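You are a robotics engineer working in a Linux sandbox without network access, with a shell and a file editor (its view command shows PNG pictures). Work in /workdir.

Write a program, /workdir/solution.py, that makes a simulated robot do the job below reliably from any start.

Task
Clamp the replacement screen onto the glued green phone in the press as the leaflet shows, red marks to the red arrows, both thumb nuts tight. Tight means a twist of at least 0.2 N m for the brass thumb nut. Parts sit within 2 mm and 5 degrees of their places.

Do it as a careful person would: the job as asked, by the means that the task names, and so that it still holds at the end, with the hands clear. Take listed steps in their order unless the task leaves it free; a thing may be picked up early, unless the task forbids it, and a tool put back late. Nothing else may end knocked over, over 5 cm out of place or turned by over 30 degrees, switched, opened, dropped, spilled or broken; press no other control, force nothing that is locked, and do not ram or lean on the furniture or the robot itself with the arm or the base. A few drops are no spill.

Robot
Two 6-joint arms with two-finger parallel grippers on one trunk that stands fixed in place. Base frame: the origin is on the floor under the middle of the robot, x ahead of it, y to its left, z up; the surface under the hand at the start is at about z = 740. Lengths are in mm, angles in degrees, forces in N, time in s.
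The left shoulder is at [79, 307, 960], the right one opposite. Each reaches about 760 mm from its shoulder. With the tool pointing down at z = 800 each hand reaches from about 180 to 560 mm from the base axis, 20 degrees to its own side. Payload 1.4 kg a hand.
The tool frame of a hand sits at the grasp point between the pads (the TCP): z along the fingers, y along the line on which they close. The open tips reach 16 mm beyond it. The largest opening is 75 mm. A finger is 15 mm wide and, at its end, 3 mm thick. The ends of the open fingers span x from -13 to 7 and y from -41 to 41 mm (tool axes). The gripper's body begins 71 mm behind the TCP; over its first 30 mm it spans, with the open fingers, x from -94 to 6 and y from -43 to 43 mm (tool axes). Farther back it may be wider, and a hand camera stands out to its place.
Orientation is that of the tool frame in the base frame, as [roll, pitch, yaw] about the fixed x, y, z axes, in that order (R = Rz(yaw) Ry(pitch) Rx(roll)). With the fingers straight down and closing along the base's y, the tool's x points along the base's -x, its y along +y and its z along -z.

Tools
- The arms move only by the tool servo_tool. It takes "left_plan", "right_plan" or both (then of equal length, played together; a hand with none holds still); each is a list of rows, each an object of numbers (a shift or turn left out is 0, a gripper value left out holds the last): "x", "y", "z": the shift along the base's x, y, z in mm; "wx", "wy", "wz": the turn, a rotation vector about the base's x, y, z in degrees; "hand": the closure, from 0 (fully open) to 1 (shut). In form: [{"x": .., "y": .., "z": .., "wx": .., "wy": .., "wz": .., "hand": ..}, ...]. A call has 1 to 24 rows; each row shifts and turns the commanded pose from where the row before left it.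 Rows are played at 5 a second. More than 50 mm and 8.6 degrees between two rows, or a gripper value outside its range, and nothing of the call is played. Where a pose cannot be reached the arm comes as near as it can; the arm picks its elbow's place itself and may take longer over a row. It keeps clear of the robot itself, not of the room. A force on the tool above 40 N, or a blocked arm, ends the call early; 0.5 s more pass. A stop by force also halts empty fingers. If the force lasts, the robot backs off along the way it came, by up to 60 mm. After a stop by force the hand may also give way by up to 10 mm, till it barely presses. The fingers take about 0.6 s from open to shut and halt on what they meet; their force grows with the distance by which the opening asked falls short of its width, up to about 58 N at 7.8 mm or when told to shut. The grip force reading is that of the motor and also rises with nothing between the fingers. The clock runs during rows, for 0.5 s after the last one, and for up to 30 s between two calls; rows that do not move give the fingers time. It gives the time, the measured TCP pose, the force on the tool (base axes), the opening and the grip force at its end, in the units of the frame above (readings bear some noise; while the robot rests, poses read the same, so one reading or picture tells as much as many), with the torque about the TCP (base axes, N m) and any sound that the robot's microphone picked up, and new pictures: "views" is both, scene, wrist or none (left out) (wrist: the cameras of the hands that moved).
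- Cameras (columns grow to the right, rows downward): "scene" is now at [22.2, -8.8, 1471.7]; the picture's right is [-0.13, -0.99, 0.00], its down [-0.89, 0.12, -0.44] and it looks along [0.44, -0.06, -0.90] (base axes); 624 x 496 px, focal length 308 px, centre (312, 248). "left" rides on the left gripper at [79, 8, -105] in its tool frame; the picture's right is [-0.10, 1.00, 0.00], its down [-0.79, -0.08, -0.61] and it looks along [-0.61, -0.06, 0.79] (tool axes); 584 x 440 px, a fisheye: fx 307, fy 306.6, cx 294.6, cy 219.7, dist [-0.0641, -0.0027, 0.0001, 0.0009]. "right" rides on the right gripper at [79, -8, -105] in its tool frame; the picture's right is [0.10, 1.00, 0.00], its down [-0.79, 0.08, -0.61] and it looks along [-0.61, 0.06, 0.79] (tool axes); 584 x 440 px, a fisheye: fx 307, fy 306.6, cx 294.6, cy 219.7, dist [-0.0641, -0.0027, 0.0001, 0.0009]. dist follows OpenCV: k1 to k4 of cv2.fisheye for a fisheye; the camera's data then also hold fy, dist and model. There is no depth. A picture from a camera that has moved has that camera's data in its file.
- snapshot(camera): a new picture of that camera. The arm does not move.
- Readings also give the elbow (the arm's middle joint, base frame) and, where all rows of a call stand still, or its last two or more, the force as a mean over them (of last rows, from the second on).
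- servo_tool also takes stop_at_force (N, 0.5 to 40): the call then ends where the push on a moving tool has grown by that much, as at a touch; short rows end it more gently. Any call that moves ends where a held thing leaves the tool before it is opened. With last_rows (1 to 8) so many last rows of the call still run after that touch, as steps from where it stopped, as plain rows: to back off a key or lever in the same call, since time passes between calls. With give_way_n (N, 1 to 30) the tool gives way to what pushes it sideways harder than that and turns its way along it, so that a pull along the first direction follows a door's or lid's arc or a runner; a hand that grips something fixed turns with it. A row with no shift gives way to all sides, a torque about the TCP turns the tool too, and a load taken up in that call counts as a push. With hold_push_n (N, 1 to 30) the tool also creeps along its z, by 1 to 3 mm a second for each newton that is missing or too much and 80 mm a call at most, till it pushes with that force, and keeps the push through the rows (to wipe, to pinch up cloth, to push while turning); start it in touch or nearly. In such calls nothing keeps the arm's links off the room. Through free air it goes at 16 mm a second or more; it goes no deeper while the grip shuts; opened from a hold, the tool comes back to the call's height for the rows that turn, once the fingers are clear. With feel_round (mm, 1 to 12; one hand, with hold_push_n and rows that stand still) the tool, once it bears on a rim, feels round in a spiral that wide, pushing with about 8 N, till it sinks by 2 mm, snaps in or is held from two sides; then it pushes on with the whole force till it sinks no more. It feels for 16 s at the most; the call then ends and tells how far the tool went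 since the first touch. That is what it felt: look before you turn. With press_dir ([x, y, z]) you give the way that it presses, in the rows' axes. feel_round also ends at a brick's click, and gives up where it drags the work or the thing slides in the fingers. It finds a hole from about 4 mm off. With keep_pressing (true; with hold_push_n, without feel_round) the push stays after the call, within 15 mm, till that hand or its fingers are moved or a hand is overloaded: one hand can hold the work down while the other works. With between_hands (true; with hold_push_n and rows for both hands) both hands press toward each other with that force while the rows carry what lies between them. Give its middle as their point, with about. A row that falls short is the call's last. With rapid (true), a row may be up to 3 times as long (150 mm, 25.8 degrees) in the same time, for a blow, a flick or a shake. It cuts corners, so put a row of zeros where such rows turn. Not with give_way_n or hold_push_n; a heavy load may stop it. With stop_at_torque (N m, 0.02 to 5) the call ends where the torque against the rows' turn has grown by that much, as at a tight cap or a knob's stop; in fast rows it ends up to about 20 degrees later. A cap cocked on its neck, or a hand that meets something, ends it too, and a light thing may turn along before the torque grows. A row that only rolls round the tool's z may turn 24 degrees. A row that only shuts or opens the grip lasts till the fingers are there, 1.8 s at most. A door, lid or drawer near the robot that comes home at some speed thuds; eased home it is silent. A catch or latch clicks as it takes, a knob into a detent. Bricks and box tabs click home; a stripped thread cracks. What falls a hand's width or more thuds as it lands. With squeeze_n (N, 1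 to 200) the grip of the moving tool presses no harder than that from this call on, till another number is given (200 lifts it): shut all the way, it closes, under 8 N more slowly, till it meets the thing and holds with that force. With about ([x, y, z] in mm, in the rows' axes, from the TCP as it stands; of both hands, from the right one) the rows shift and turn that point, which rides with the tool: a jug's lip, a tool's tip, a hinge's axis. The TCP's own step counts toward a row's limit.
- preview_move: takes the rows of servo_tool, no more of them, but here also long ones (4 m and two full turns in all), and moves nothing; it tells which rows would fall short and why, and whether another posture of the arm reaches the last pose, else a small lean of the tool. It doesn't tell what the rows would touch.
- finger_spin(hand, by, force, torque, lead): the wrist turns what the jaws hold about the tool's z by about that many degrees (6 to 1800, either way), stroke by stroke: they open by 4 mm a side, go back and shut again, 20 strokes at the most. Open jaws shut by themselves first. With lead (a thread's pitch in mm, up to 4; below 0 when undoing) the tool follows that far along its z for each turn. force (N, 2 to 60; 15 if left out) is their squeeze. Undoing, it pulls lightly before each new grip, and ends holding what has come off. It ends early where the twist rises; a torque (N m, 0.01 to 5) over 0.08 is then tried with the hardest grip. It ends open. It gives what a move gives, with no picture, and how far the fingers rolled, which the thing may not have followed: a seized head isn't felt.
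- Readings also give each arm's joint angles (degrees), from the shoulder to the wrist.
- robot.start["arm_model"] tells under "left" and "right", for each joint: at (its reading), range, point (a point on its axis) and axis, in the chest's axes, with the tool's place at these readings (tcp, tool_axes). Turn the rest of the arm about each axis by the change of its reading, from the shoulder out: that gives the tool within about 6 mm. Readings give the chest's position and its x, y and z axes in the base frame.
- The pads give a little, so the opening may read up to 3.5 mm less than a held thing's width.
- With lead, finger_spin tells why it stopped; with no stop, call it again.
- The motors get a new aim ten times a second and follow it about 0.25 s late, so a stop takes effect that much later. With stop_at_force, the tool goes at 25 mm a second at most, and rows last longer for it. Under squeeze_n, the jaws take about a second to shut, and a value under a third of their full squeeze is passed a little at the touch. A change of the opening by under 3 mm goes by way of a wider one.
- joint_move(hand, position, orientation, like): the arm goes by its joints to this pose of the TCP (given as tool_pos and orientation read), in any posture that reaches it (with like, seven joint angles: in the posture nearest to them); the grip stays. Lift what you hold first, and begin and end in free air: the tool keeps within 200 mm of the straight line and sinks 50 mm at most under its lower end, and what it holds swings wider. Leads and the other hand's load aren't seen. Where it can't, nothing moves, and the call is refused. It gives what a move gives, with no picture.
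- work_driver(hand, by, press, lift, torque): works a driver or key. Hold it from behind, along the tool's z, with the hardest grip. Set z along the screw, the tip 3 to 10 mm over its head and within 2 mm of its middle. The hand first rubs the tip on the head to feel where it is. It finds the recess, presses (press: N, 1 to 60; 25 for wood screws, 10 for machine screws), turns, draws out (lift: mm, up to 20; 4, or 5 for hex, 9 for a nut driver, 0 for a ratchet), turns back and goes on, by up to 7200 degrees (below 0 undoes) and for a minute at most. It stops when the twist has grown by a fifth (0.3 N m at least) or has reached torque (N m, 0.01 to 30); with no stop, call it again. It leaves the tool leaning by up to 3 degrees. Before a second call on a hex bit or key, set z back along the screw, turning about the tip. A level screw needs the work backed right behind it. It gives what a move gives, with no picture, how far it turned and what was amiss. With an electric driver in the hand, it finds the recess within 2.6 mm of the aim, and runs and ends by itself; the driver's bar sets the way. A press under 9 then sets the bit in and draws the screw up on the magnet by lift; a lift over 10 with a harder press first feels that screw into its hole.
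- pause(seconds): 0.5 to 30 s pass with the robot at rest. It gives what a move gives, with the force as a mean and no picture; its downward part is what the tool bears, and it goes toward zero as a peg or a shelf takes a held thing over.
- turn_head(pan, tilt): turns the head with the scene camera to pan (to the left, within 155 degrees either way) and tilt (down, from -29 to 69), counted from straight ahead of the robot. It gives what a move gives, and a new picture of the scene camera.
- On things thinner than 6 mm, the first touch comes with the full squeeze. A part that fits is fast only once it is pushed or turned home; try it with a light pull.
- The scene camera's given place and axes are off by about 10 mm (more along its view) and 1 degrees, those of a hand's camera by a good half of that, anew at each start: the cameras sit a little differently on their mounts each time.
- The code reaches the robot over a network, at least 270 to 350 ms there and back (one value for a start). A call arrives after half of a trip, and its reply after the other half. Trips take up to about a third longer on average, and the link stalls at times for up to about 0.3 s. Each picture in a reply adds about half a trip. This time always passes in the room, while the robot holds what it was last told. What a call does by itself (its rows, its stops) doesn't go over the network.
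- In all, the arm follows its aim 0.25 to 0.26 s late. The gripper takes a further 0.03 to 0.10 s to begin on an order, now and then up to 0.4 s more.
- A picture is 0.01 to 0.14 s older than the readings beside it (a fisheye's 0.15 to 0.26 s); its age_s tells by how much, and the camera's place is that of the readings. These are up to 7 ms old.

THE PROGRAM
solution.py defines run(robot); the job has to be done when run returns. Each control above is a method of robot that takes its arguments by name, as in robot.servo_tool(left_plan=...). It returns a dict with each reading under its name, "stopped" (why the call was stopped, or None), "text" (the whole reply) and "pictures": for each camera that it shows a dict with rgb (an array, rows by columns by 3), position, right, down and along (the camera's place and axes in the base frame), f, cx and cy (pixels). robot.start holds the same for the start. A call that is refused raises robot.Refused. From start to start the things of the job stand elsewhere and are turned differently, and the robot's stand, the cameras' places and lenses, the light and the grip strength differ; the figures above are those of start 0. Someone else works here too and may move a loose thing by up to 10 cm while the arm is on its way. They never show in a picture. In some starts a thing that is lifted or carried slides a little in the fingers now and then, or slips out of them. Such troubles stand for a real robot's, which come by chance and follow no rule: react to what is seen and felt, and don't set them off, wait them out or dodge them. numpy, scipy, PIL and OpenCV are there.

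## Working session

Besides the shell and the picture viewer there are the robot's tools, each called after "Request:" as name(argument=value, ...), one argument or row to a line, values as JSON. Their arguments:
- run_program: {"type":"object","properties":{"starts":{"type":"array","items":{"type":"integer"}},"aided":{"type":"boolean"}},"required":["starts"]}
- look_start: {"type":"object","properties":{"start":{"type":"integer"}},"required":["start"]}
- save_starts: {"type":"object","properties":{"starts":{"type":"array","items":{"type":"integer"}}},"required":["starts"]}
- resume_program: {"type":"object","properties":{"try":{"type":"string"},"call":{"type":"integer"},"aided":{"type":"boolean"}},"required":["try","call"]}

Start 0 reads:
clock: 0.0
left_tool_pos: [292.8, 411.6, 957.6]
left_orientation: [179.2, -0.7, -179.8]
left_force: [0.2, -0.2, 0.1]
left_torque: [0.04, 0.01, -0.01]
left_gripper_width: 74.7
left_grip_force: 0.0
left_joint angles: [-21.5, 6.3, 0.0, 103.1, 70.9, 91.0, -21.3]
left_elbow: [106.0, 314.8, 1221.9]
right_tool_pos: [336.3, -206.1, 960.1]
right_orientation: [179.2, 0.4, -179.9]
right_force: [0.5, 0.3, -0.6]
right_torque: [0.0, 0.0, 0.0]
right_gripper_width: 75.0
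right_grip_force: 0.1
right_joint angles: [16.0, 13.1, 0.0, 94.4, 71.9, 89.3, 15.9]
right_elbow: [139.6, -278.7, 1215.0]
chest position: [0.0, -0.1, 960.0]
chest axes: [[1.0, -0.0004, 0.0], [0.0004, 1.0, 0.0], [0.0, 0.0, 1.0]]
head pan, tilt: [-7.4, 63.8]
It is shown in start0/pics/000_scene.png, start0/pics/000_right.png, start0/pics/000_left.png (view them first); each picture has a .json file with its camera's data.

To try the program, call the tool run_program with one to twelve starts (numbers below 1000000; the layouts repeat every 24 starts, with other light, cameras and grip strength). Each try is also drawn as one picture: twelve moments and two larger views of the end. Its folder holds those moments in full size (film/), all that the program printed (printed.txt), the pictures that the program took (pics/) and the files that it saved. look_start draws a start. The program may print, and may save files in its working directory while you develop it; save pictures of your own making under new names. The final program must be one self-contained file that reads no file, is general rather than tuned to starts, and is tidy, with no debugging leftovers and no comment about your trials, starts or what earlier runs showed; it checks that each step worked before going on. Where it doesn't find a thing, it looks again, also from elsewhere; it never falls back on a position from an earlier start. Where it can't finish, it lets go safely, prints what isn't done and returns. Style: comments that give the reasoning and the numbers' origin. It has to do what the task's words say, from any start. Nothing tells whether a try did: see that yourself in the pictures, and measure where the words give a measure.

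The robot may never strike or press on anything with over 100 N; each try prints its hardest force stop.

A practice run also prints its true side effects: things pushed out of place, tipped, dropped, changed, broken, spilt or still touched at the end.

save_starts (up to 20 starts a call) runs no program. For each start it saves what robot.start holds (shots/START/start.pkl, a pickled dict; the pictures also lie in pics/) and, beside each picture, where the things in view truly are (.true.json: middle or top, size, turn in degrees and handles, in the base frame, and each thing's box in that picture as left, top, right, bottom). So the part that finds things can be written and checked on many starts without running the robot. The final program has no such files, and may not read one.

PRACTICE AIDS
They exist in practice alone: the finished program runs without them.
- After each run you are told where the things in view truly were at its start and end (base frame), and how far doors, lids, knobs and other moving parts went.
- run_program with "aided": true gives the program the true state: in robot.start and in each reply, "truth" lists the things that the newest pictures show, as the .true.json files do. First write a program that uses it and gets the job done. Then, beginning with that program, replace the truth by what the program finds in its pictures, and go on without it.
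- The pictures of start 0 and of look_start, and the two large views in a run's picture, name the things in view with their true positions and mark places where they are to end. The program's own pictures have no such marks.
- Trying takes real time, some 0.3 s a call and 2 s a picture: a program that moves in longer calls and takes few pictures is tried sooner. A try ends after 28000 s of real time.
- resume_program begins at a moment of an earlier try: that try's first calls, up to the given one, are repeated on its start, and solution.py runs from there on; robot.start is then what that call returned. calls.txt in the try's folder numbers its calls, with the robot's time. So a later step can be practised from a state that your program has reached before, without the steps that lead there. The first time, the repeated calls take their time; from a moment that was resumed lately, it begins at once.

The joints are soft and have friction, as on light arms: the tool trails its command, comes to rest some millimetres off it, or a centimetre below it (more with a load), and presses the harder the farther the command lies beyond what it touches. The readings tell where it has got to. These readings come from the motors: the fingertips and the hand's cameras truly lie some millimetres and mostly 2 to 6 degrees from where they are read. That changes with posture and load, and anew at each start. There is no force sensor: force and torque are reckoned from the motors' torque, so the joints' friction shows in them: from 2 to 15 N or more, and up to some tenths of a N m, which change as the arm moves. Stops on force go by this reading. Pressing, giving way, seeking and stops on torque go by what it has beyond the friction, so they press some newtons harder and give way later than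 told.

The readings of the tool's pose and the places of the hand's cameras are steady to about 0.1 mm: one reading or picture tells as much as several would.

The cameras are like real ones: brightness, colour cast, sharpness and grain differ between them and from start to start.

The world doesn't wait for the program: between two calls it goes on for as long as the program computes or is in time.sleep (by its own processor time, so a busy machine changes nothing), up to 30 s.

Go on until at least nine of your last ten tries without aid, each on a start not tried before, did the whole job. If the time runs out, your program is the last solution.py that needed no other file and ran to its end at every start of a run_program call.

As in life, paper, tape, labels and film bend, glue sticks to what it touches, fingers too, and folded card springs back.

```bash
cd /workdir; ls -laR . | head -50; cat start0/pics/*.json; nproc; free -g; python3 -c "import cv2, scipy, numpy; print(cv2.__version__, scipy.__version__, numpy.__version__)"
```

```text
.:
total 16
drwxr-xr-x  4 agent agent 4096 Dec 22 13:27 .
drwxr-xr-x 22 root  root  4096 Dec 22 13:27 ..
drwxr-xr-x  2 agent agent 4096 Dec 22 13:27 pics
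drwxr-xr-x  3 agent agent 4096 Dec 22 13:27 start0

./pics:
total 8
drwxr-xr-x 2 agent agent 4096 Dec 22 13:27 .
drwxr-xr-x 4 agent agent 4096 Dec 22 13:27 ..

./start0:
total 12
drwxr-xr-x 3 agent agent 4096 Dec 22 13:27 .
drwxr-xr-x 4 agent agent 4096 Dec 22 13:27 ..
drwxr-xr-x 2 agent agent 4096 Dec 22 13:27 pics

./start0/pics:
total 1068
drwxr-xr-x 2 agent agent   4096 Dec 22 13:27 .
drwxr-xr-x 3 agent agent   4096 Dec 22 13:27 ..
-rw-r--r-- 1 agent agent    272 Jan  1  1970 000_left.json
-rw-r--r-- 1 agent agent 318590 Jan  1  1970 000_left.png
-rw-r--r-- 1 agent agent    272 Jan  1  1970 000_right.json
-rw-r--r-- 1 agent agent 327595 Jan  1  1970 000_right.png
-rw-r--r-- 1 agent agent    194 Jan  1  1970 000_scene.json
-rw-r--r-- 1 agent agent 421946 Jan  1  1970 000_scene.png
{"position": [214.3, 418.2, 1063.6], "right": [0.095, 0.9954, 0.0111], "down": [0.7951, -0.0825, 0.6008], "along": [0.599, -0.0483, -0.7993], "f": 307.0, "cx": 294.6, "cy": 219.7, "fy": 306.6, "dist": [-0.0641, -0.0027, 0.0001, 0.0009], "model": "fisheye", "age_s": 0.226}{"position": [256.7, -216.3, 1064.3], "right": [-0.0997, 0.995, 0.013], "down": [0.7826, 0.0704, 0.6184], "along": [0.6144, 0.0718, -0.7857], "f": 307.0, "cx": 294.6, "cy": 219.7, "fy": 306.6, "dist": [-0.0641, -0.0027, 0.0001, 0.0009], "model": "fisheye", "age_s": 0.184}{"position": [22.2, -8.8, 1471.7], "right": [-0.1286, -0.9917, 0.0], "down": [-0.8901, 0.1154, -0.441], "along": [0.4373, -0.0567, -0.8975], "f": 308.0, "cx": 312.0, "cy": 248.0, "age_s": 0.041}2
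               total        used        free      shared  buff/cache   available
Mem:               3           0           3           0           0           3
Swap:              0           0           0
4.12.0 1.16.1 2.3.5
```

View /workdir/start0/pics/000_scene.png

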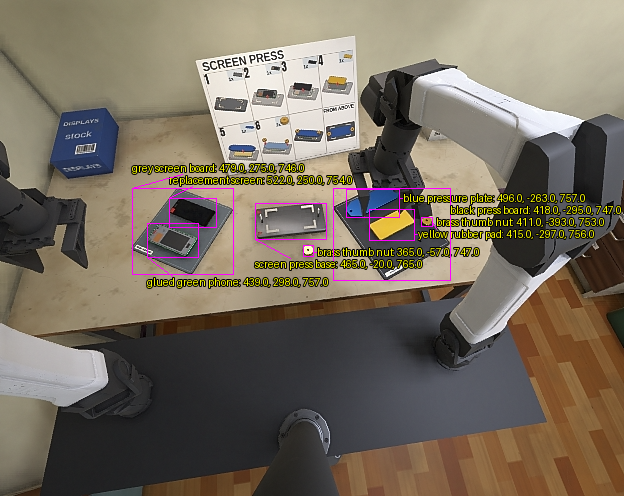

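View /workdir/start0/pics/000_right.png

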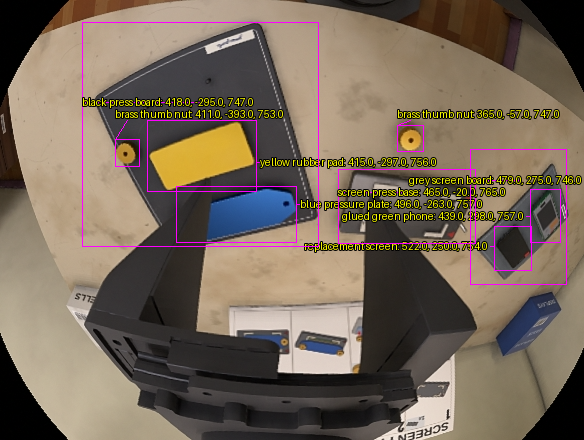

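View /workdir/start0/pics/000_left.png

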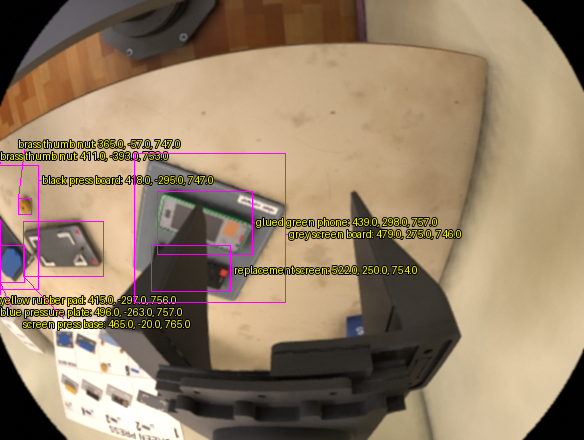

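Request:
save_starts(
  starts=[0,1,2,3,4,5,6,7,8,9,10,11],
)

```text
shots/0: start.pkl, pics/000_scene.true.json, pics/000_right.true.json, pics/000_left.true.json
shots/1: start.pkl, pics/000_scene.true.json, pics/000_right.true.json, pics/000_left.true.json
shots/2: start.pkl, pics/000_scene.true.json, pics/000_right.true.json, pics/000_left.true.json
shots/3: start.pkl, pics/000_scene.true.json, pics/000_right.true.json, pics/000_left.true.json
shots/4: start.pkl, pics/000_scene.true.json, pics/000_right.true.json, pics/000_left.true.json
shots/5: start.pkl, pics/000_scene.true.json, pics/000_right.true.json, pics/000_left.true.json
shots/6: start.pkl, pics/000_scene.true.json, pics/000_right.true.json, pics/000_left.true.json
shots/7: start.pkl, pics/000_scene.true.json, pics/000_right.true.json, pics/000_left.true.json
shots/8: start.pkl, pics/000_scene.true.json, pics/000_right.true.json, pics/000_left.true.json
shots/9: start.pkl, pics/000_scene.true.json, pics/000_right.true.json, pics/000_left.true.json
shots/10: start.pkl, pics/000_scene.true.json, pics/000_right.true.json, pics/000_left.true.json
shots/11: start.pkl, pics/000_scene.true.json, pics/000_right.true.json, pics/000_left.true.json
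```

Request:
look_start(
  start=1,
)

```text
clock: 0.0
left_tool_pos: [318.9, 97.6, 960.9]
left_orientation: [-178.8, 0.4, 179.7]
left_force: [-0.1, -0.1, 0.2]
left_torque: [0.0, 0.01, 0.05]
left_gripper_width: 75.0
left_grip_force: 0.1
left_joint angles: [33.4, 19.5, 0.0, 85.9, 73.6, 89.2, 33.1]
left_elbow: [149.4, 240.9, 1207.0]
right_tool_pos: [295.6, -554.9, 961.6]
right_orientation: [-178.9, 0.5, 179.7]
right_force: [-0.2, 0.9, 0.5]
right_torque: [0.0, -0.03, 0.0]
right_gripper_width: 75.1
right_grip_force: 0.0
right_joint angles: [-42.1, 22.7, 0.0, 81.3, 74.9, 90.5, -41.9]
right_elbow: [149.2, -382.8, 1203.2]
chest position: [-0.4, 0.2, 960.0]
chest axes: [[1.0, -0.0004, 0.0], [0.0004, 1.0, 0.0], [0.0, 0.0, 1.0]]
head pan, tilt: [4.6, 53.2]
pictures: runs/002_start1/pics/000_scene.png, runs/002_start1/pics/000_right.png, runs/002_start1/pics/000_left.png
```

Request:
save_starts(
  starts=[12,13,14,15,16,17,18,19,20,21,22,23],
)

```text
shots/12: start.pkl, pics/000_scene.true.json, pics/000_right.true.json, pics/000_left.true.json
shots/13: start.pkl, pics/000_scene.true.json, pics/000_right.true.json, pics/000_left.true.json
shots/14: start.pkl, pics/000_scene.true.json, pics/000_right.true.json, pics/000_left.true.json
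shots/15: start.pkl, pics/000_scene.true.json, pics/000_right.true.json, pics/000_left.true.json
shots/16: start.pkl, pics/000_scene.true.json, pics/000_right.true.json, pics/000_left.true.json
shots/17: start.pkl, pics/000_scene.true.json, pics/000_right.true.json, pics/000_left.true.json
shots/18: start.pkl, pics/000_scene.true.json, pics/000_right.true.json, pics/000_left.true.json
shots/19: start.pkl, pics/000_scene.true.json, pics/000_right.true.json, pics/000_left.true.json
shots/20: start.pkl, pics/000_scene.true.json, pics/000_right.true.json, pics/000_left.true.json
shots/21: start.pkl, pics/000_scene.true.json, pics/000_right.true.json, pics/000_left.true.json
shots/22: start.pkl, pics/000_scene.true.json, pics/000_right.true.json, pics/000_left.true.json
shots/23: start.pkl, pics/000_scene.true.json, pics/000_right.true.json, pics/000_left.true.json
```

```bash
cd /workdir; ls -R shots/0; cat shots/0/pics/000_scene.true.json; python3 -c "
import pickle
d=pickle.load(open('shots/0/start.pkl','rb'))
for k,v in d.items():
    if k!='pictures': print(k,':',v)
    else:
        for c,p in v.items(): print(c,{a:(b if a!='rgb' else b.shape) for a,b in p.items()})
"; pip list 2>/dev/null
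```

```text
shots/0:
pics
start.pkl

shots/0/pics:
000_left.json
000_left.png
000_left.true.json
000_right.json
000_right.png
000_right.true.json
000_scene.json
000_scene.png
000_scene.true.json
{"time_s": 0.0, "things": [{"name": "glued green phone", "centre": [439.0, 298.0, 757.0], "size": [124.0, 59.0, 7.0], "yaw": -120.0, "tilt": 0, "foot_top_z": [753.0, 760.0], "box": [147, 223, 198, 257]}, {"name": "replacement screen", "centre": [522.0, 250.0, 754.0], "size": [120.0, 55.0, 2.0], "yaw": -120.0, "tilt": 0, "foot_top_z": [753.0, 755.0], "box": [169, 198, 216, 227]}, {"name": "yellow rubber pad", "centre": [415.0, -297.0, 756.0], "size": [118.0, 54.0, 6.0], "yaw": -68.0, "tilt": 0, "foot_top_z": [753.0, 759.0], "box": [369, 209, 414, 240]}, {"name": "blue pressure plate", "centre": [496.0, -263.0, 757.0], "size": [175.0, 54.0, 8.0], "yaw": -68.0, "tilt": 0, "foot_top_z": [753.0, 761.0], "box": [346, 189, 399, 217]}, {"name": "brass thumb nut", "centre": [411.0, -393.0, 753.0], "size": [27.0, 27.0, 15.0], "yaw": 101.0, "tilt": 0, "foot_top_z": [746.0, 761.0], "box": [421, 217, 432, 226]}, {"name": "brass thumb nut", "centre": [365.0, -57.0, 747.0], "size": [27.0, 27.0, 15.0], "yaw": -20.0, "tilt": 0, "foot_top_z": [740.0, 755.0], "box": [303, 245, 313, 256]}, {"name": "black press board", "centre": [418.0, -295.0, 747.0], "size": [220.0, 260.0, 14.0], "yaw": -68.0, "tilt": 0, "foot_top_z": [740.0, 754.0], "box": [333, 188, 450, 280]}, {"name": "screen press base", "centre": [465.0, -20.0, 765.0], "size": [190.0, 92.0, 50.0], "yaw": -90.0, "tilt": 0, "foot_top_z": [740.0, 790.0], "box": [255, 203, 326, 239]}, {"name": "grey screen board", "centre": [479.0, 275.0, 746.0], "size": [190.0, 220.0, 13.0], "yaw": -120.0, "tilt": 0, "foot_top_z": [740.0, 753.0], "box": [132,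 188, 233, 274]}]}stopped : None
text : clock: 0.0
left_tool_pos: [292.8, 411.6, 957.6]
left_orientation: [179.2, -0.7, -179.8]
left_force: [0.2, -0.2, 0.1]
left_torque: [0.04, 0.01, -0.01]
left_gripper_width: 74.7
left_grip_force: 0.0
left_joint angles: [-21.5, 6.3, 0.0, 103.1, 70.9, 91.0, -21.3]
left_elbow: [106.0, 314.8, 1221.9]
right_tool_pos: [336.3, -206.1, 960.1]
right_orientation: [179.2, 0.4, -179.9]
right_force: [0.5, 0.3, -0.6]
right_torque: [0.0, 0.0, 0.0]
right_gripper_width: 75.0
right_grip_force: 0.1
right_joint angles: [16.0, 13.1, 0.0, 94.4, 71.9, 89.3, 15.9]
right_elbow: [139.6, -278.7, 1215.0]
chest position: [0.0, -0.1, 960.0]
chest axes: [[1.0, -0.0004, 0.0], [0.0004, 1.0, 0.0], [0.0, 0.0, 1.0]]
head pan, tilt: [-7.4, 63.8]
clock : 0.0
left_tool_pos : [292.8, 411.6, 957.6]
left_orientation : [179.2, -0.7, -179.8]
left_force : [0.2, -0.2, 0.1]
left_torque : [0.04, 0.01, -0.01]
left_gripper_width : 74.7
left_grip_force : 0.0
left_joint angles : [-21.5, 6.3, 0.0, 103.1, 70.9, 91.0, -21.3]
left_elbow : [106.0, 314.8, 1221.9]
right_tool_pos : [336.3, -206.1, 960.1]
right_orientation : [179.2, 0.4, -179.9]
right_force : [0.5, 0.3, -0.6]
right_torque : [0.0, 0.0, 0.0]
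right_gripper_width : 75.0
right_grip_force : 0.1
right_joint angles : [16.0, 13.1, 0.0, 94.4, 71.9, 89.3, 15.9]
right_elbow : [139.6, -278.7, 1215.0]
chest position : [0.0, -0.1, 960.0]
chest axes : [[1.0, -0.0004, 0.0], [0.0004, 1.0, 0.0], [0.0, 0.0, 1.0]]
head pan, tilt : [-7.4, 63.8]
scene {'position': array([  22.2,   -8.8, 1471.7]), 'right': array([-0.1286, -0.9917,  0.    ]), 'down': array([-0.8901,  0.1154, -0.441 ]), 'along': array([ 0.4373, -0.0567, -0.8975]), 'f': 308.0, 'cx': 312.0, 'cy': 248.0, 'age_s': 0.041, 'rgb': (496, 624, 3)}
right {'position': array([ 256.7, -216.3, 1064.3]), 'right': array([-0.0997,  0.995 ,  0.013 ]), 'down': array([0.7826, 0.0704, 0.6184]), 'along': array([ 0.6144,  0.0718, -0.7857]), 'f': 307.0, 'cx': 294.6, 'cy': 219.7, 'fy': 306.6, 'dist': array([-0.0641, -0.0027,  0.0001,  0.0009]), 'model': 'fisheye', 'age_s': 0.184, 'rgb': (440, 584, 3)}
left {'position': array([ 214.3,  418.2, 1063.6]), 'right': array([0.095 , 0.9954, 0.0111]), 'down': array([ 0.7951, -0.0825,  0.6008]), 'along': array([ 0.599 , -0.0483, -0.7993]), 'f': 307.0, 'cx': 294.6, 'cy': 219.7, 'fy': 306.6, 'dist': array([-0.0641, -0.0027,  0.0001,  0.0009]), 'model': 'fisheye', 'age_s': 0.226, 'rgb': (440, 584, 3)}
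arm_model : {'left': {'at': [-21.49, 6.34, 0.0, 103.14, 70.94, 90.97, -21.29], 'range': [[-148.0, 173.0], [-88.0, 118.0], [0.0, 0.0], [2.0, 175.0], [-88.0, 88.0], [2.0, 178.0], [-118.0, 118.0]], 'point': [[60.0, 300.0, -40.9], [78.6, 307.3, 0.0], [78.6, 307.3, 0.0], [105.8, 318.0, 262.4], [339.3, 409.9, 237.2], [375.5, 424.2, 162.9], [338.3, 410.2, 127.9]], 'axis': [[0.0, 0.0, -1.0], [-0.3663, 0.9305, 0.0], [0.0, 0.0, 0.0], [-0.3663, 0.9305, 0.0], [-0.3663, 0.9305, 0.0], [0.9305, 0.3663, -0.0073], [0.013, -0.0131, 0.9998]], 'slides': [False, False, False, False, False, False, False], 'tcp': [292.6, 411.8, -2.5], 'tool_axes': [[-0.9999, -0.0034, 0.013], [-0.0032, 0.9999, 0.0131], [-0.013, 0.0131, -0.9998]]}, 'right': {'at': [16.04, 13.1, 0.0, 94.4, 71.93, 89.31, 15.87], 'range': [[-148.0, 173.0], [-88.0, 118.0], [0.0, 0.0], [2.0, 175.0], [-88.0, 88.0], [2.0, 178.0], [-118.0, 118.0]], 'point': [[60.0, -300.0, -40.9], [79.2, -294.4, 0.0], [79.2, -294.4, 0.0], [136.7, -277.9, 257.1], [378.6, -208.4, 240.7], [417.3, -197.3, 167.1], [379.5, -207.7, 131.4]], 'axis': [[0.0, 0.0, 1.0], [-0.2763, 0.9611, 0.0], [0.0, 0.0, 0.0], [-0.2763, 0.9611, 0.0], [-0.2763, 0.9611, 0.0], [-0.961, -0.2763, -0.01], [0.0063, 0.0144, -0.9999]], 'slides': [False, False, False, False, False, False, False], 'tcp': [336.4, -205.9, 0.1], 'tool_axes': [[-1.0, -0.0029, -0.0063], [-0.003, 0.9999, 0.0143], [0.0063, 0.0144, -0.9999]]}}
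```

```bash
cd /workdir; mkdir -p dev view; cat > dev/mont.py <<'E'
import pickle,numpy as np,cv2,json
for g in range(4):
    ims=[]
    for s in range(g*6,g*6+6):
        d=pickle.load(open(f'shots/{s}/start.pkl','rb'))
        im=d['pictures']['scene']['rgb'][:,:,::-1].copy()
        cv2.putText(im,str(s),(5,20),0,0.7,(0,0,255),2)
        ims.append(im)
    cv2.imwrite(f'view/m{g}.png',np.vstack([np.hstack(ims[:3]),np.hstack(ims[3:])]))
for s in range(24):
    T={}
    for c in ('scene','left','right'):
        for t in json.load(open(f'shots/{s}/pics/000_{c}.true.json'))['things']:
            T[(t['name'],tuple(t['centre']))]=t
    print(s)
    for t in T.values(): print('   ',t['name'],t['centre'],t['size'],t['yaw'],t['tilt'],t['foot_top_z'], {k:v for k,v in t.items() if k not in('name','centre','size','yaw','tilt','foot_top_z','box')} or '')
E
python3 dev/mont.py | sed 's/\.0//g'
```

```text
0
    glued green phone [439, 298, 757] [124, 59, 7] -120 0 [753, 760] 
    replacement screen [522, 250, 754] [120, 55, 2] -120 0 [753, 755] 
    yellow rubber pad [415, -297, 756] [118, 54, 6] -68 0 [753, 759] 
    blue pressure plate [496, -263, 757] [175, 54, 8] -68 0 [753, 761] 
    brass thumb nut [411, -393, 753] [27, 27, 15] 101 0 [746, 761] 
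    brass thumb nut [365, -57, 747] [27, 27, 15] -20 0 [740, 755] 
    black press board [418, -295, 747] [220, 260, 14] -68 0 [740, 754] 
    screen press base [465, -20, 765] [190, 92, 50] -90 0 [740, 790] 
    grey screen board [479, 275, 746] [190, 220, 13] -120 0 [740, 753] 
1
    glued green phone [486, 288, 757] [124, 59, 7] -70 0 [753, 760] 
    replacement screen [576, 322, 754] [120, 55, 2] -70 0 [753, 755] 
    yellow rubber pad [572, -336, 756] [118, 54, 6] -100 0 [753, 759] 
    blue pressure plate [659, -350, 757] [175, 54, 8] -100 0 [753, 761] 
    brass thumb nut [399, -197, 747] [27, 27, 15] -81 0 [740, 755] 
    brass thumb nut [382, -411, 747] [27, 27, 15] 89 0 [740, 755] 
    screen press base [565, -20, 765] [190, 92, 50] -90 0 [740, 790] 
    grey screen board [529, 304, 746] [190, 220, 13] -70 0 [740, 753] 
    black press board [576, -336, 747] [220, 260, 14] -100 0 [740, 754] 
2
    glued green phone [450, 147, 757] [124, 59, 7] -79 0 [753, 760] 
    replacement screen [544, 165, 754] [120, 55, 2] -79 0 [753, 755] 
    yellow rubber pad [399, -442, 756] [118, 54, 6] -101 0 [753, 759] 
    blue pressure plate [485, -459, 757] [175, 54, 8] -101 0 [753, 761] 
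    brass thumb nut [369, -33, 747] [27, 27, 15] 141 0 [740, 755] 
    brass thumb nut [585, -456, 747] [27, 27, 15] -159 0 [740, 755] 
    screen press base [465, -120, 765] [190, 92, 50] -90 0 [740, 790] 
    black press board [403, -443, 747] [220, 260, 14] -101 0 [740, 754] 
    grey screen board [495, 155, 746] [190, 220, 13] -79 0 [740, 753] 
3
    glued green phone [517, 293, 757] [124, 59, 7] -72 0 [753, 760] 
    replacement screen [608, 323, 754] [120, 55, 2] -72 0 [753, 755] 
    yellow rubber pad [504, -297, 756] [118, 54, 6] -78 0 [753, 759] 
    blue pressure plate [590, -279, 757] [175, 54, 8] -78 0 [753, 761] 
    brass thumb nut [327, 9, 747] [27, 27, 15] 137 0 [740, 755] 
    brass thumb nut [655, -24, 747] [27, 27, 15] -43 0 [740, 755] 
    black press board [508, -296, 747] [220, 260, 14] -78 0 [740, 754] 
    grey screen board [561, 307, 746] [190, 220, 13] -72 0 [740, 753] 
4
    glued green phone [446, 310, 757] [124, 59, 7] -75 0 [753, 760] 
    replacement screen [539, 335, 754] [120, 55, 2] -75 0 [753, 755] 
    yellow rubber pad [489, -268, 756] [118, 54, 6] -82 0 [753, 759] 
    blue pressure plate [577, -255, 757] [175, 54, 8] -82 0 [753, 761] 
    brass thumb nut [387, -101, 747] [27, 27, 15] -45 0 [740, 755] 
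    brass thumb nut [445, 79, 747] [27, 27, 15] -19 0 [740, 755] 
    grey screen board [490, 322, 746] [190, 220, 13] -75 0 [740, 753] 
    screen press base [565, 30, 765] [190, 92, 50] -90 0 [740, 790] 
    black press board [493, -267, 747] [220, 260, 14] -82 0 [740, 754] 
5
    glued green phone [493, 303, 757] [124, 59, 7] -121 0 [753, 760] 
    replacement screen [575, 253, 754] [120, 55, 2] -121 0 [753, 755] 
    yellow rubber pad [536, -227, 756] [118, 54, 6] -84 0 [753, 759] 
    blue pressure plate [624, -219, 757] [175, 54, 8] -84 0 [753, 761] 
    brass thumb nut [364, -331, 747] [27, 27, 15] -52 0 [740, 755] 
    brass thumb nut [367, -156, 747] [27, 27, 15] 17 0 [740, 755] 
    screen press base [515, 30, 765] [190, 92, 50] -90 0 [740, 790] 
    grey screen board [533, 279, 746] [190, 220, 13] -121 0 [740, 753] 
    black press board [540, -227, 747] [220, 260, 14] -84 0 [740, 754] 
6
    glued green phone [376, 351, 757] [124, 59, 7] -86 0 [753, 760] 
    replacement screen [472, 357, 754] [120, 55, 2] -86 0 [753, 755] 
    yellow rubber pad [549, -232, 756] [118, 54, 6] -87 0 [753, 759] 
    blue pressure plate [636, -227, 757] [175, 54, 8] -87 0 [753, 761] 
    brass thumb nut [616, 117, 747] [27, 27, 15] -88 0 [740, 755] 
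    brass thumb nut [399, 80, 747] [27, 27, 15] 22 0 [740, 755] 
    screen press base [515, 80, 765] [190, 92, 50] -90 0 [740, 790] 
    grey screen board [422, 354, 746] [190, 220, 13] -86 0 [740, 753] 
    black press board [553, -232, 747] [220, 260, 14] -87 0 [740, 754] 
7
    glued green phone [398, 274, 757] [124, 59, 7] -83 0 [753, 760] 
    replacement screen [493, 285, 754] [120, 55, 2] -83 0 [753, 755] 
    yellow rubber pad [377, -193, 756] [118, 54, 6] -89 0 [753, 759] 
    blue pressure plate [465, -192, 757] [175, 54, 8] -89 0 [753, 761] 
    brass thumb nut [319, 104, 747] [27, 27, 15] -78 0 [740, 755] 
    brass thumb nut [545, -358, 747] [27, 27, 15] 98 0 [740, 755] 
    black press board [381, -193, 747] [220, 260, 14] -89 0 [740, 754] 
    grey screen board [443, 279, 746] [190, 220, 13] -83 0 [740, 753] 
8
    glued green phone [461, 229, 757] [124, 59, 7] -125 0 [753, 760] 
    replacement screen [539, 173, 754] [120, 55, 2] -125 0 [753, 755] 
    yellow rubber pad [450, -442, 756] [118, 54, 6] -82 0 [753, 759] 
    blue pressure plate [538, -430, 757] [175, 54, 8] -82 0 [753, 761] 
    brass thumb nut [335, -89, 747] [27, 27, 15] -75 0 [740, 755] 
    brass thumb nut [632, -384, 747] [27, 27, 15] -91 0 [740, 755] 
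    black press board [454, -441, 747] [220, 260, 14] -82 0 [740, 754] 
    grey screen board [498, 202, 746] [190, 220, 13] -125 0 [740, 753] 
9
    glued green phone [501, 179, 757] [124, 59, 7] -68 0 [753, 760] 
    replacement screen [590, 214, 754] [120, 55, 2] -68 0 [753, 755] 
    yellow rubber pad [570, -375, 756] [118, 54, 6] -97 0 [753, 759] 
    blue pressure plate [657, -385, 757] [175, 54, 8] -97 0 [753, 761] 
    brass thumb nut [459, -157, 747] [27, 27, 15] 43 0 [740, 755] 
    brass thumb nut [529, -462, 753] [27, 27, 15] -40 0 [746, 761] 
    grey screen board [544, 196, 746] [190, 220, 13] -68 0 [740, 753] 
    black press board [574, -376, 747] [220, 260, 14] -97 0 [740, 754] 
10
    glued green phone [435, 142, 757] [124, 59, 7] -86 0 [753, 760] 
    replacement screen [531, 149, 754] [120, 55, 2] -86 0 [753, 755] 
    yellow rubber pad [429, -425, 756] [118, 54, 6] -90 0 [753, 759] 
    blue pressure plate [517, -425, 757] [175, 54, 8] -90 0 [753, 761] 
    brass thumb nut [266, -356, 747] [27, 27, 15] 10 0 [740, 755] 
    brass thumb nut [755, -369, 747] [27, 27, 15] 40 0 [740, 755] 
    black press board [433, -425, 747] [220, 260, 14] -90 0 [740, 754] 
    screen press base [465, -120, 765] [190, 92, 50] -90 0 [740, 790] 
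    grey screen board [481, 145, 746] [190, 220, 13] -86 0 [740, 753] 
11
    glued green phone [373, 253, 757] [124, 59, 7] -93 0 [753, 760] 
    replacement screen [469, 248, 754] [120, 55, 2] -93 0 [753, 755] 
    yellow rubber pad [441, -392, 756] [118, 54, 6] -86 0 [753, 759] 
    blue pressure plate [529, -386, 757] [175, 54, 8] -86 0 [753, 761] 
    brass thumb nut [359, -114, 747] [27, 27, 15] -97 0 [740, 755] 
    brass thumb nut [711, -317, 747] [27, 27, 15] -79 0 [740, 755] 
    black press board [445, -392, 747] [220, 260, 14] -86 0 [740, 754] 
    screen press base [515, -70, 765] [190, 92, 50] -90 0 [740, 790] 
    grey screen board [419, 250, 746] [190, 220, 13] -93 0 [740, 753] 
    press leaflet [733, -24, 873] [420, 193, 265] -87 0 [740, 1005] 
12
    glued green phone [513, 319, 757] [124, 59, 7] -125 0 [753, 760] 
    replacement screen [591, 263, 754] [120, 55, 2] -125 0 [753, 755] 
    yellow rubber pad [450, -256, 756] [118, 54, 6] -89 0 [753, 759] 
    blue pressure plate [538, -254, 757] [175, 54, 8] -89 0 [753, 761] 
    brass thumb nut [651, -134, 747] [27, 27, 15] 48 0 [740, 755] 
    brass thumb nut [391, -109, 747] [27, 27, 15] -13 0 [740, 755] 
    screen press base [515, 30, 765] [190, 92, 50] -90 0 [740, 790] 
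    grey screen board [550, 292, 746] [190, 220, 13] -125 0 [740, 753] 
    black press board [454, -256, 747] [220, 260, 14] -89 0 [740, 754] 
13
    glued green phone [476, 348, 757] [124, 59, 7] -80 0 [753, 760] 
    replacement screen [570, 364, 754] [120, 55, 2] -80 0 [753, 755] 
    yellow rubber pad [445, -248, 756] [118, 54, 6] -81 0 [753, 759] 
    blue pressure plate [531, -234, 757] [175, 54, 8] -81 0 [753, 761] 
    brass thumb nut [544, -58, 747] [27, 27, 15] -108 0 [740, 755] 
    brass thumb nut [342, -53, 747] [27, 27, 15] 155 0 [740, 755] 
    screen press base [515, 80, 765] [190, 92, 50] -90 0 [740, 790] 
    black press board [448, -247, 747] [220, 260, 14] -81 0 [740, 754] 
    grey screen board [521, 355, 746] [190, 220, 13] -80 0 [740, 753] 
14
    glued green phone [444, 286, 757] [124, 59, 7] -110 0 [753, 760] 
    replacement screen [534, 252, 754] [120, 55, 2] -110 0 [753, 755] 
    yellow rubber pad [525, -329, 756] [118, 54, 6] -99 0 [753, 759] 
    blue pressure plate [612, -343, 757] [175, 54, 8] -99 0 [753, 761] 
    brass thumb nut [347, -83, 747] [27, 27, 15] 46 0 [740, 755] 
    brass thumb nut [340, -234, 747] [27, 27, 15] 178 0 [740, 755] 
    screen press base [515, -20, 765] [190, 92, 50] -90 0 [740, 790] 
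    grey screen board [487, 270, 746] [190, 220, 13] -110 0 [740, 753] 
    black press board [529, -329, 747] [220, 260, 14] -99 0 [740, 754] 
15
    glued green phone [416, 218, 757] [124, 59, 7] -106 0 [753, 760] 
    replacement screen [509, 193, 754] [120, 55, 2] -106 0 [753, 755] 
    yellow rubber pad [548, -384, 756] [118, 54, 6] -91 0 [753, 759] 
    blue pressure plate [636, -385, 757] [175, 54, 8] -91 0 [753, 761] 
    brass thumb nut [358, -401, 747] [27, 27, 15] 26 0 [740, 755] 
    brass thumb nut [506, -236, 747] [27, 27, 15] 19 0 [740, 755] 
    grey screen board [461, 206, 746] [190, 220, 13] -106 0 [740, 753] 
    screen press base [515, -70, 765] [190, 92, 50] -90 0 [740, 790] 
    black press board [552, -384, 747] [220, 260, 14] -91 0 [740, 754] 
16
    glued green phone [492, 300, 757] [124, 59, 7] -102 0 [753, 760] 
    replacement screen [586, 281, 754] [120, 55, 2] -102 0 [753, 755] 
    yellow rubber pad [480, -279, 756] [118, 54, 6] -94 0 [753, 759] 
    blue pressure plate [567, -285, 757] [175, 54, 8] -94 0 [753, 761] 
    brass thumb nut [610, -110, 747] [27, 27, 15] 39 0 [740, 755] 
    brass thumb nut [370, -231, 753] [27, 27, 15] -138 0 [746, 761] 
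    black press board [484, -279, 747] [220, 260, 14] -94 0 [740, 754] 
    screen press base [515, -20, 765] [190, 92, 50] -90 0 [740, 790] 
    grey screen board [537, 291, 746] [190, 220, 13] -102 0 [740, 753] 
17
    glued green phone [486, 142, 757] [124, 59, 7] -72 0 [753, 760] 
    replacement screen [577, 172, 754] [120, 55, 2] -72 0 [753, 755] 
    yellow rubber pad [449, -444, 756] [118, 54, 6] -95 0 [753, 759] 
    blue pressure plate [537, -452, 757] [175, 54, 8] -95 0 [753, 761] 
    brass thumb nut [613, -158, 747] [27, 27, 15] 8 0 [740, 755] 
    brass thumb nut [342, -368, 753] [27, 27, 15] -157 0 [746, 761] 
    black press board [453, -445, 747] [220, 260, 14] -95 0 [740, 754] 
    grey screen board [529, 157, 746] [190, 220, 13] -72 0 [740, 753] 
18
    glued green phone [478, 251, 757] [124, 59, 7] -58 0 [753, 760] 
    replacement screen [559, 303, 754] [120, 55, 2] -58 0 [753, 755] 
    yellow rubber pad [526, -327, 756] [118, 54, 6] -113 0 [753, 759] 
    blue pressure plate [606, -362, 757] [175, 54, 8] -113 0 [753, 761] 
    brass thumb nut [424, -95, 747] [27, 27, 15] 79 0 [740, 755] 
    brass thumb nut [459, -404, 753] [27, 27, 15] 148 0 [746, 761] 
    screen press base [515, -20, 765] [190, 92, 50] -90 0 [740, 790] 
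    grey screen board [517, 276, 746] [190, 220, 13] -58 0 [740, 753] 
    black press board [529, -329, 747] [220, 260, 14] -113 0 [740, 754] 
19
    glued green phone [407, 257, 757] [124, 59, 7] -69 0 [753, 760] 
    replacement screen [497, 291, 754] [120, 55, 2] -69 0 [753, 755] 
    yellow rubber pad [447, -283, 756] [118, 54, 6] -87 0 [753, 759] 
    blue pressure plate [535, -279, 757] [175, 54, 8] -87 0 [753, 761] 
    brass thumb nut [441, -123, 747] [27, 27, 15] 120 0 [740, 755] 
    brass thumb nut [565, -103, 747] [27, 27, 15] 38 0 [740, 755] 
    screen press base [515, 30, 765] [190, 92, 50] -90 0 [740, 790] 
    grey screen board [450, 274, 746] [190, 220, 13] -69 0 [740, 753] 
    black press board [451, -283, 747] [220, 260, 14] -87 0 [740, 754] 
20
    glued green phone [414, 343, 757] [124, 59, 7] -71 0 [753, 760] 
    replacement screen [505, 375, 754] [120, 55, 2] -71 0 [753, 755] 
    yellow rubber pad [501, -291, 756] [118, 54, 6] -90 0 [753, 759] 
    blue pressure plate [589, -292, 757] [175, 54, 8] -90 0 [753, 761] 
    brass thumb nut [388, -66, 747] [27, 27, 15] -107 0 [740, 755] 
    brass thumb nut [618, -117, 747] [27, 27, 15] 145 0 [740, 755] 
    screen press base [515, 30, 765] [190, 92, 50] -90 0 [740, 790] 
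    grey screen board [457, 359, 746] [190, 220, 13] -71 0 [740, 753] 
    black press board [505, -291, 747] [220, 260, 14] -90 0 [740, 754] 
21
    glued green phone [424, 230, 757] [124, 59, 7] -77 0 [753, 760] 
    replacement screen [518, 251, 754] [120, 55, 2] -77 0 [753, 755] 
    yellow rubber pad [473, -413, 756] [118, 54, 6] -90 0 [753, 759] 
    blue pressure plate [561, -414, 757] [175, 54, 8] -90 0 [753, 761] 
    brass thumb nut [424, -309, 753] [27, 27, 15] -21 0 [746, 761] 
    brass thumb nut [584, -259, 747] [27, 27, 15] -77 0 [740, 755] 
    grey screen board [469, 240, 746] [190, 220, 13] -77 0 [740, 753] 
    black press board [477, -413, 747] [220, 260, 14] -90 0 [740, 754] 
22
    glued green phone [508, 224, 757] [124, 59, 7] -54 0 [753, 760] 
    replacement screen [586, 280, 754] [120, 55, 2] -54 0 [753, 755] 
    yellow rubber pad [481, -397, 756] [118, 54, 6] -76 0 [753, 759] 
    blue pressure plate [566, -375, 757] [175, 54, 8] -76 0 [753, 761] 
    brass thumb nut [351, -155, 747] [27, 27, 15] 156 0 [740, 755] 
    brass thumb nut [380, -214, 747] [27, 27, 15] 150 0 [740, 755] 
    black press board [485, -396, 747] [220, 260, 14] -76 0 [740, 754] 
    grey screen board [546, 251, 746] [190, 220, 13] -54 0 [740, 753] 
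    screen press base [515, -70, 765] [190, 92, 50] -90 0 [740, 790] 
23
    glued green phone [482, 300, 757] [124, 59, 7] -77 0 [753, 760] 
    replacement screen [575, 322, 754] [120, 55, 2] -77 0 [753, 755] 
    yellow rubber pad [534, -311, 756] [118, 54, 6] -97 0 [753, 759] 
    blue pressure plate [622, -322, 757] [175, 54, 8] -97 0 [753, 761] 
    brass thumb nut [376, 46, 747] [27, 27, 15] 161 0 [740, 755] 
    brass thumb nut [401, -122, 747] [27, 27, 15] 78 0 [740, 755] 
    black press board [538, -312, 747] [220, 260, 14] -97 0 [740, 754] 
    screen press base [565, 30, 765] [190, 92, 50] -90 0 [740, 790] 
    grey screen board [527, 311, 746] [190, 220, 13] -77 0 [740, 753] 
```

View /workdir/view/m0.png

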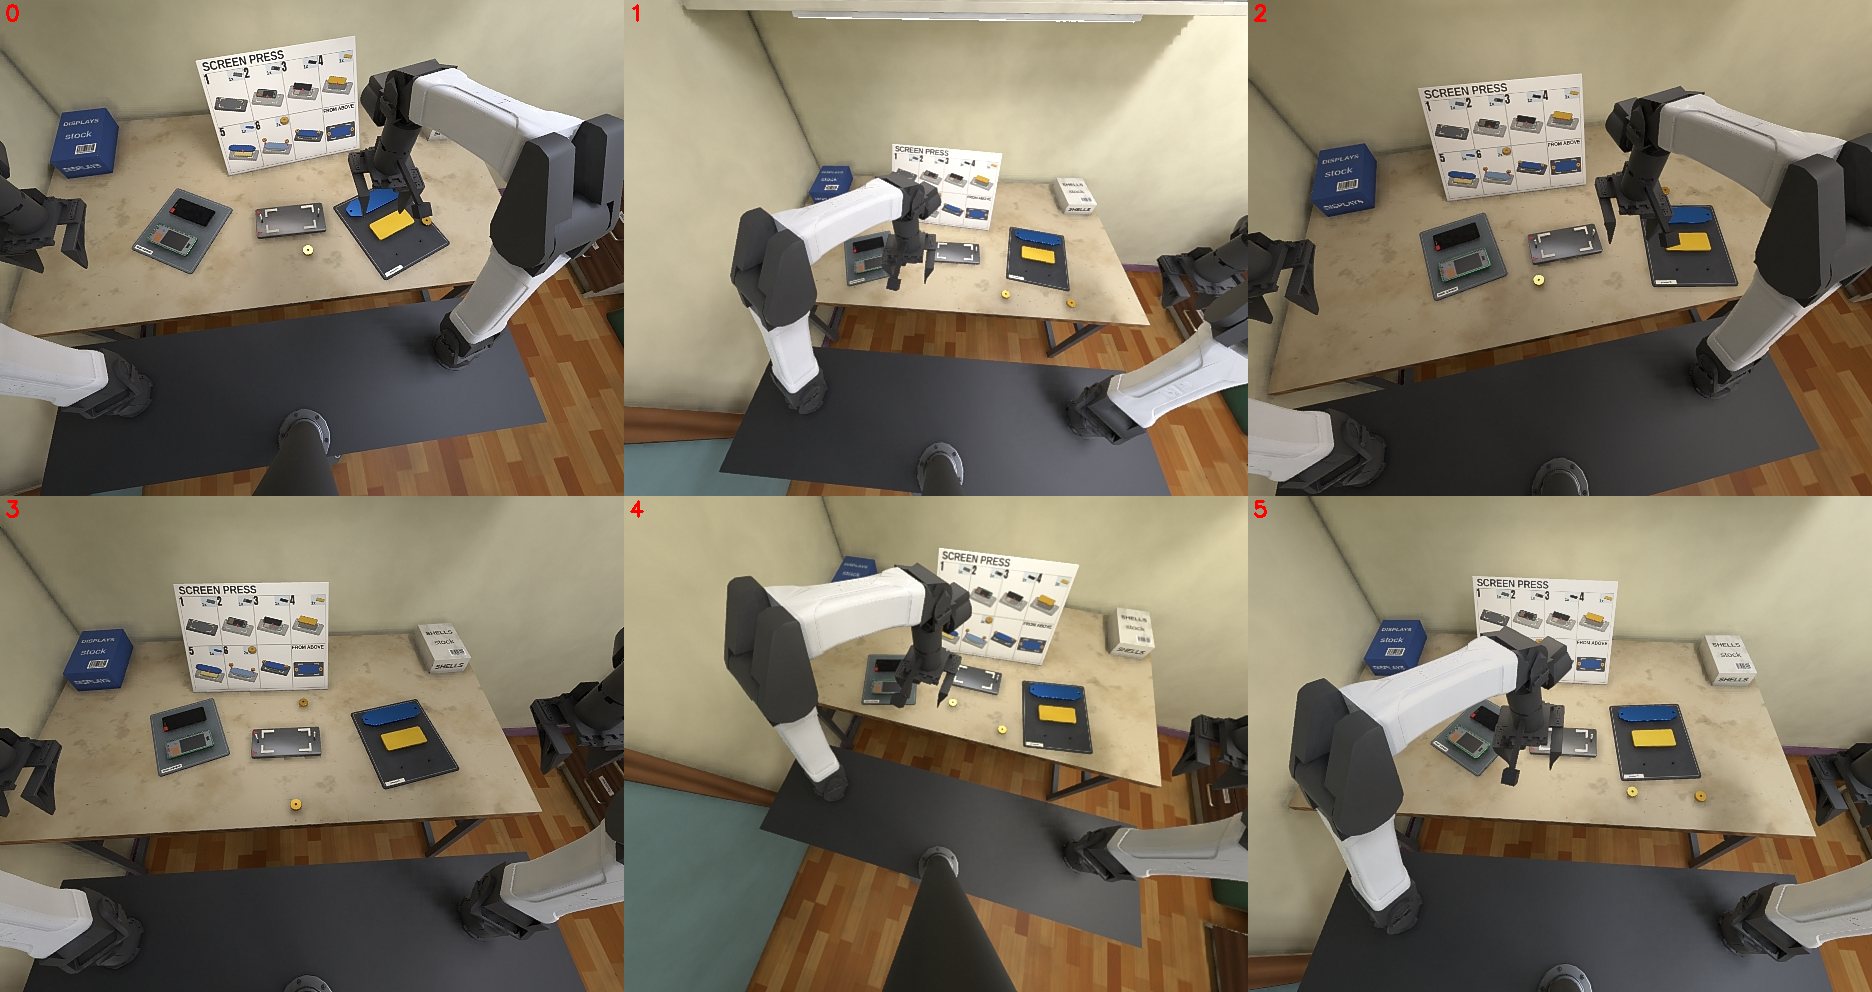

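```bash
cd /workdir; cat > solution.py <<'E'
import numpy as np, pickle
from scipy.spatial.transform import Rotation as Ro
def Rof(o): return Ro.from_euler('xyz',o,degrees=True).as_matrix()
DOWN=np.diag([-1.,1,-1])
def run(robot):
    st={'r':robot.start}
    log=[]
    def go(h,p,R,views=None,hand=None):
        r=st['r']
        p0=np.array(r[h+'_tool_pos']);R0=Rof(r[h+'_orientation'])
        d=np.array(p)-p0;w=Ro.from_matrix(R@R0.T).as_rotvec(degrees=True)
        n=int(max(1,np.ceil(np.linalg.norm(d)/30),np.ceil(np.linalg.norm(w)/7)))
        row=dict(zip(('x','y','z','wx','wy','wz'),map(float,np.r_[d,w]/n)))
        if hand is not None: row['hand']=hand
        r=robot.servo_tool(**{h+'_plan':[row]*n+[{}]*2})
        st['r']=r
        print(h,'asked',np.round(p),np.round(Ro.from_matrix(R).as_euler('xyz',degrees=True)),'got',r[h+'_tool_pos'],r[h+'_orientation'],r[h+'_force'],r['stopped'])
        if views:
            s=robot.snapshot(camera=h); log.append((r,s))
        return r
    Ry=lambda a:Ro.from_euler('y',a,degrees=True).as_matrix()
    Rz=lambda a:Ro.from_euler('z',a,degrees=True).as_matrix()
    r=go('right',[480,-60,930],Rz(15)@Ry(-25)@DOWN,1)
    print(r['text']); print(log[-1][1]['text']); print(log[-1][1].keys())
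    go('right',[560,-80,900],Rz(5)@Ry(-20)@DOWN,1)
    go('right',[560,60,900],Rz(5)@Ry(-20)@DOWN,1)
    go('right',[480,-20,860],DOWN,1)
    go('right',[490,-20,815],DOWN,1)
    go('right',[465,-20,840],Rz(60)@DOWN,1)
    go('right',[365,-57,800],DOWN,1)
    go('right',[480,-270,830],Rz(22)@DOWN,1)
    go('right',[400,-330,830],Rz(22)@DOWN,1)
    go('right',[330,-400,950],DOWN)
    go('left',[445,295,810],Rz(-30)@DOWN,1)
    go('left',[525,248,810],Rz(-30)@DOWN,1)
    go('left',[525,248,810],Rz(-30)@DOWN,1,hand=1)
    pickle.dump(log,open('log.pkl','wb'))
E
```

```text
(no output)
```

Request:
run_program(
  starts=[0],
  aided=true,
)

```text
start 0: the program ran to its end; ended at 32 s after 25 calls; force stops 0; side effects: none; picture: runs/004_start0/film.png
truly, at the start (base frame, mm): glued green phone middle [439.0, 298.0, 757.0], turned -120.0 degrees; replacement screen middle [522.0, 250.0, 754.0], turned -120.0 degrees; yellow rubber pad middle [415.0, -297.0, 756.0], turned -68.0 degrees; blue pressure plate middle [496.0, -263.0, 757.0], turned -68.0 degrees; brass thumb nut middle [411.0, -393.0, 753.0], turned 101.0 degrees; brass thumb nut middle [365.0, -57.0, 747.0], turned -20.0 degrees; black press board middle [418.0, -295.0, 747.0], turned -68.0 degrees; screen press base middle [465.0, -20.0, 765.0], turned -90.0 degrees; grey screen board middle [479.0, 275.0, 746.0], turned -120.0 degrees
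truly, at the end (base frame, mm): glued green phone middle [439.0, 298.0, 757.0], turned -120.0 degrees; replacement screen middle [522.0, 250.0, 754.0], turned -120.0 degrees; yellow rubber pad middle [415.0, -297.0, 756.0], turned -68.0 degrees; blue pressure plate middle [496.0, -263.0, 757.0], turned -68.0 degrees; brass thumb nut middle [411.0, -393.0, 753.0], turned 101.0 degrees; brass thumb nut middle [356.0, -116.0, 747.0], turned -20.0 degrees; grey screen board middle [479.0, 275.0, 746.0], turned -120.0 degrees; black press board middle [418.0, -295.0, 747.0], turned -68.0 degrees; screen press base middle [465.0, -20.0, 765.0], turned -90.0 degrees; press leaflet middle [773.0, -45.0, 873.0], turned -82.0 degrees; blue stock carton middle [800.0, 570.0, 777.0], turned -87.0 degrees
right asked [480 -60 930] [-180.   25. -165.] got [475.5, -62.1, 932.6] [179.3, 24.3, -165.8] [-2.8, -0.7, -1.0] None
clock: 2.5
left_tool_pos: [292.7, 411.5, 957.6]
left_orientation: [179.2, -0.8, -179.8]
left_force: [-0.1, 0.3, -0.7]
left_mean force: [-0.06, 0.18, 0.06]
left_torque: [0.01, 0.0, -0.02]
left_gripper_width: 74.7
left_grip_force: 0.1
left_joint angles: [-21.4, 6.3, 0.0, 103.1, 70.9, 91.0, -21.3]
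left_elbow: [106.0, 314.8, 1221.9]
right_tool_pos: [475.5, -62.1, 932.6]
right_orientation: [179.3, 24.3, -165.8]
right_force: [-2.8, -0.7, -1.0]
right_mean force: [-3.46, -2.36, -0.89]
right_torque: [0.03, 0.04, 0.01]
right_gripper_width: 75.0
right_grip_force: 0.1
right_joint angles: [30.5, 34.4, 0.0, 71.2, 50.8, 96.0, 14.9]
right_elbow: [206.7, -213.7, 1177.2]
right joints allow a turn about the tool's z of: [100.0, -130.0]
chest position: [0.0, -0.1, 960.0]
chest axes: [[1.0, 0.0, 0.0], [0.0, 1.0, 0.0], [0.0, 0.0, 1.0]]
head pan, tilt: [-7.4, 63.8]
taken
dict_keys(['stopped', 'text', 'taken', 'truth', 'pictures'])
right asked [560 -80 900] [-180.   20. -175.] got [559.0, -73.7, 902.3] [179.9, 21.8, -172.9] [-3.3, -2.1, -1.4] None
right asked [560  60 900] [-180.   20. -175.] got [558.6, -72.4, 904.4] [179.8, 22.0, -173.1] [-1.7, -1.5, 0.0] None
right asked [480 -20 860] [180.   0. 180.] got [550.3, -71.6, 899.6] [-179.9, 19.8, -174.2] [0.0, -0.6, 1.1] None
right asked [490 -20 815] [180.   0. 180.] got [545.9, -67.5, 896.1] [180.0, 19.0, -174.6] [0.7, 0.6, 0.4] None
right asked [465 -20 840] [-180.    0. -120.] got [502.1, -46.5, 862.1] [-176.7, 9.1, -148.0] [1.3, 0.3, -0.5] None
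right asked [365 -57 800] [180.   0. 180.] got [361.1, -59.7, 789.0] [-179.5, -1.3, -178.8] [1.7, 1.6, -0.7] None
right asked [ 480 -270  830] [-180.    0. -158.] got [482.0, -265.5, 838.7] [179.5, 1.2, -158.6] [-3.0, 0.6, -0.2] None
right asked [ 400 -330  830] [-180.    0. -158.] got [397.1, -328.4, 822.2] [178.6, -1.7, -158.0] [3.0, -0.2, -0.8] None
right asked [ 330 -400  950] [180.   0. 180.] got [331.2, -400.3, 948.3] [-179.8, 0.4, -178.9] [0.7, 0.9, -1.5] None
left asked [445 295 810] [-180.    0.  150.] got [440.3, 298.4, 813.6] [-179.9, -0.7, 150.8] [-3.1, -0.1, -0.2] None
left asked [525 248 810] [-180.    0.  150.] got [532.1, 247.7, 810.3] [179.5, 1.0, 149.1] [-4.5, 1.9, -0.2] None
left asked [525 248 810] [-180.    0.  150.] got [523.3, 247.7, 803.5] [-179.7, -0.5, 149.8] [2.6, 0.0, -1.0] None
```

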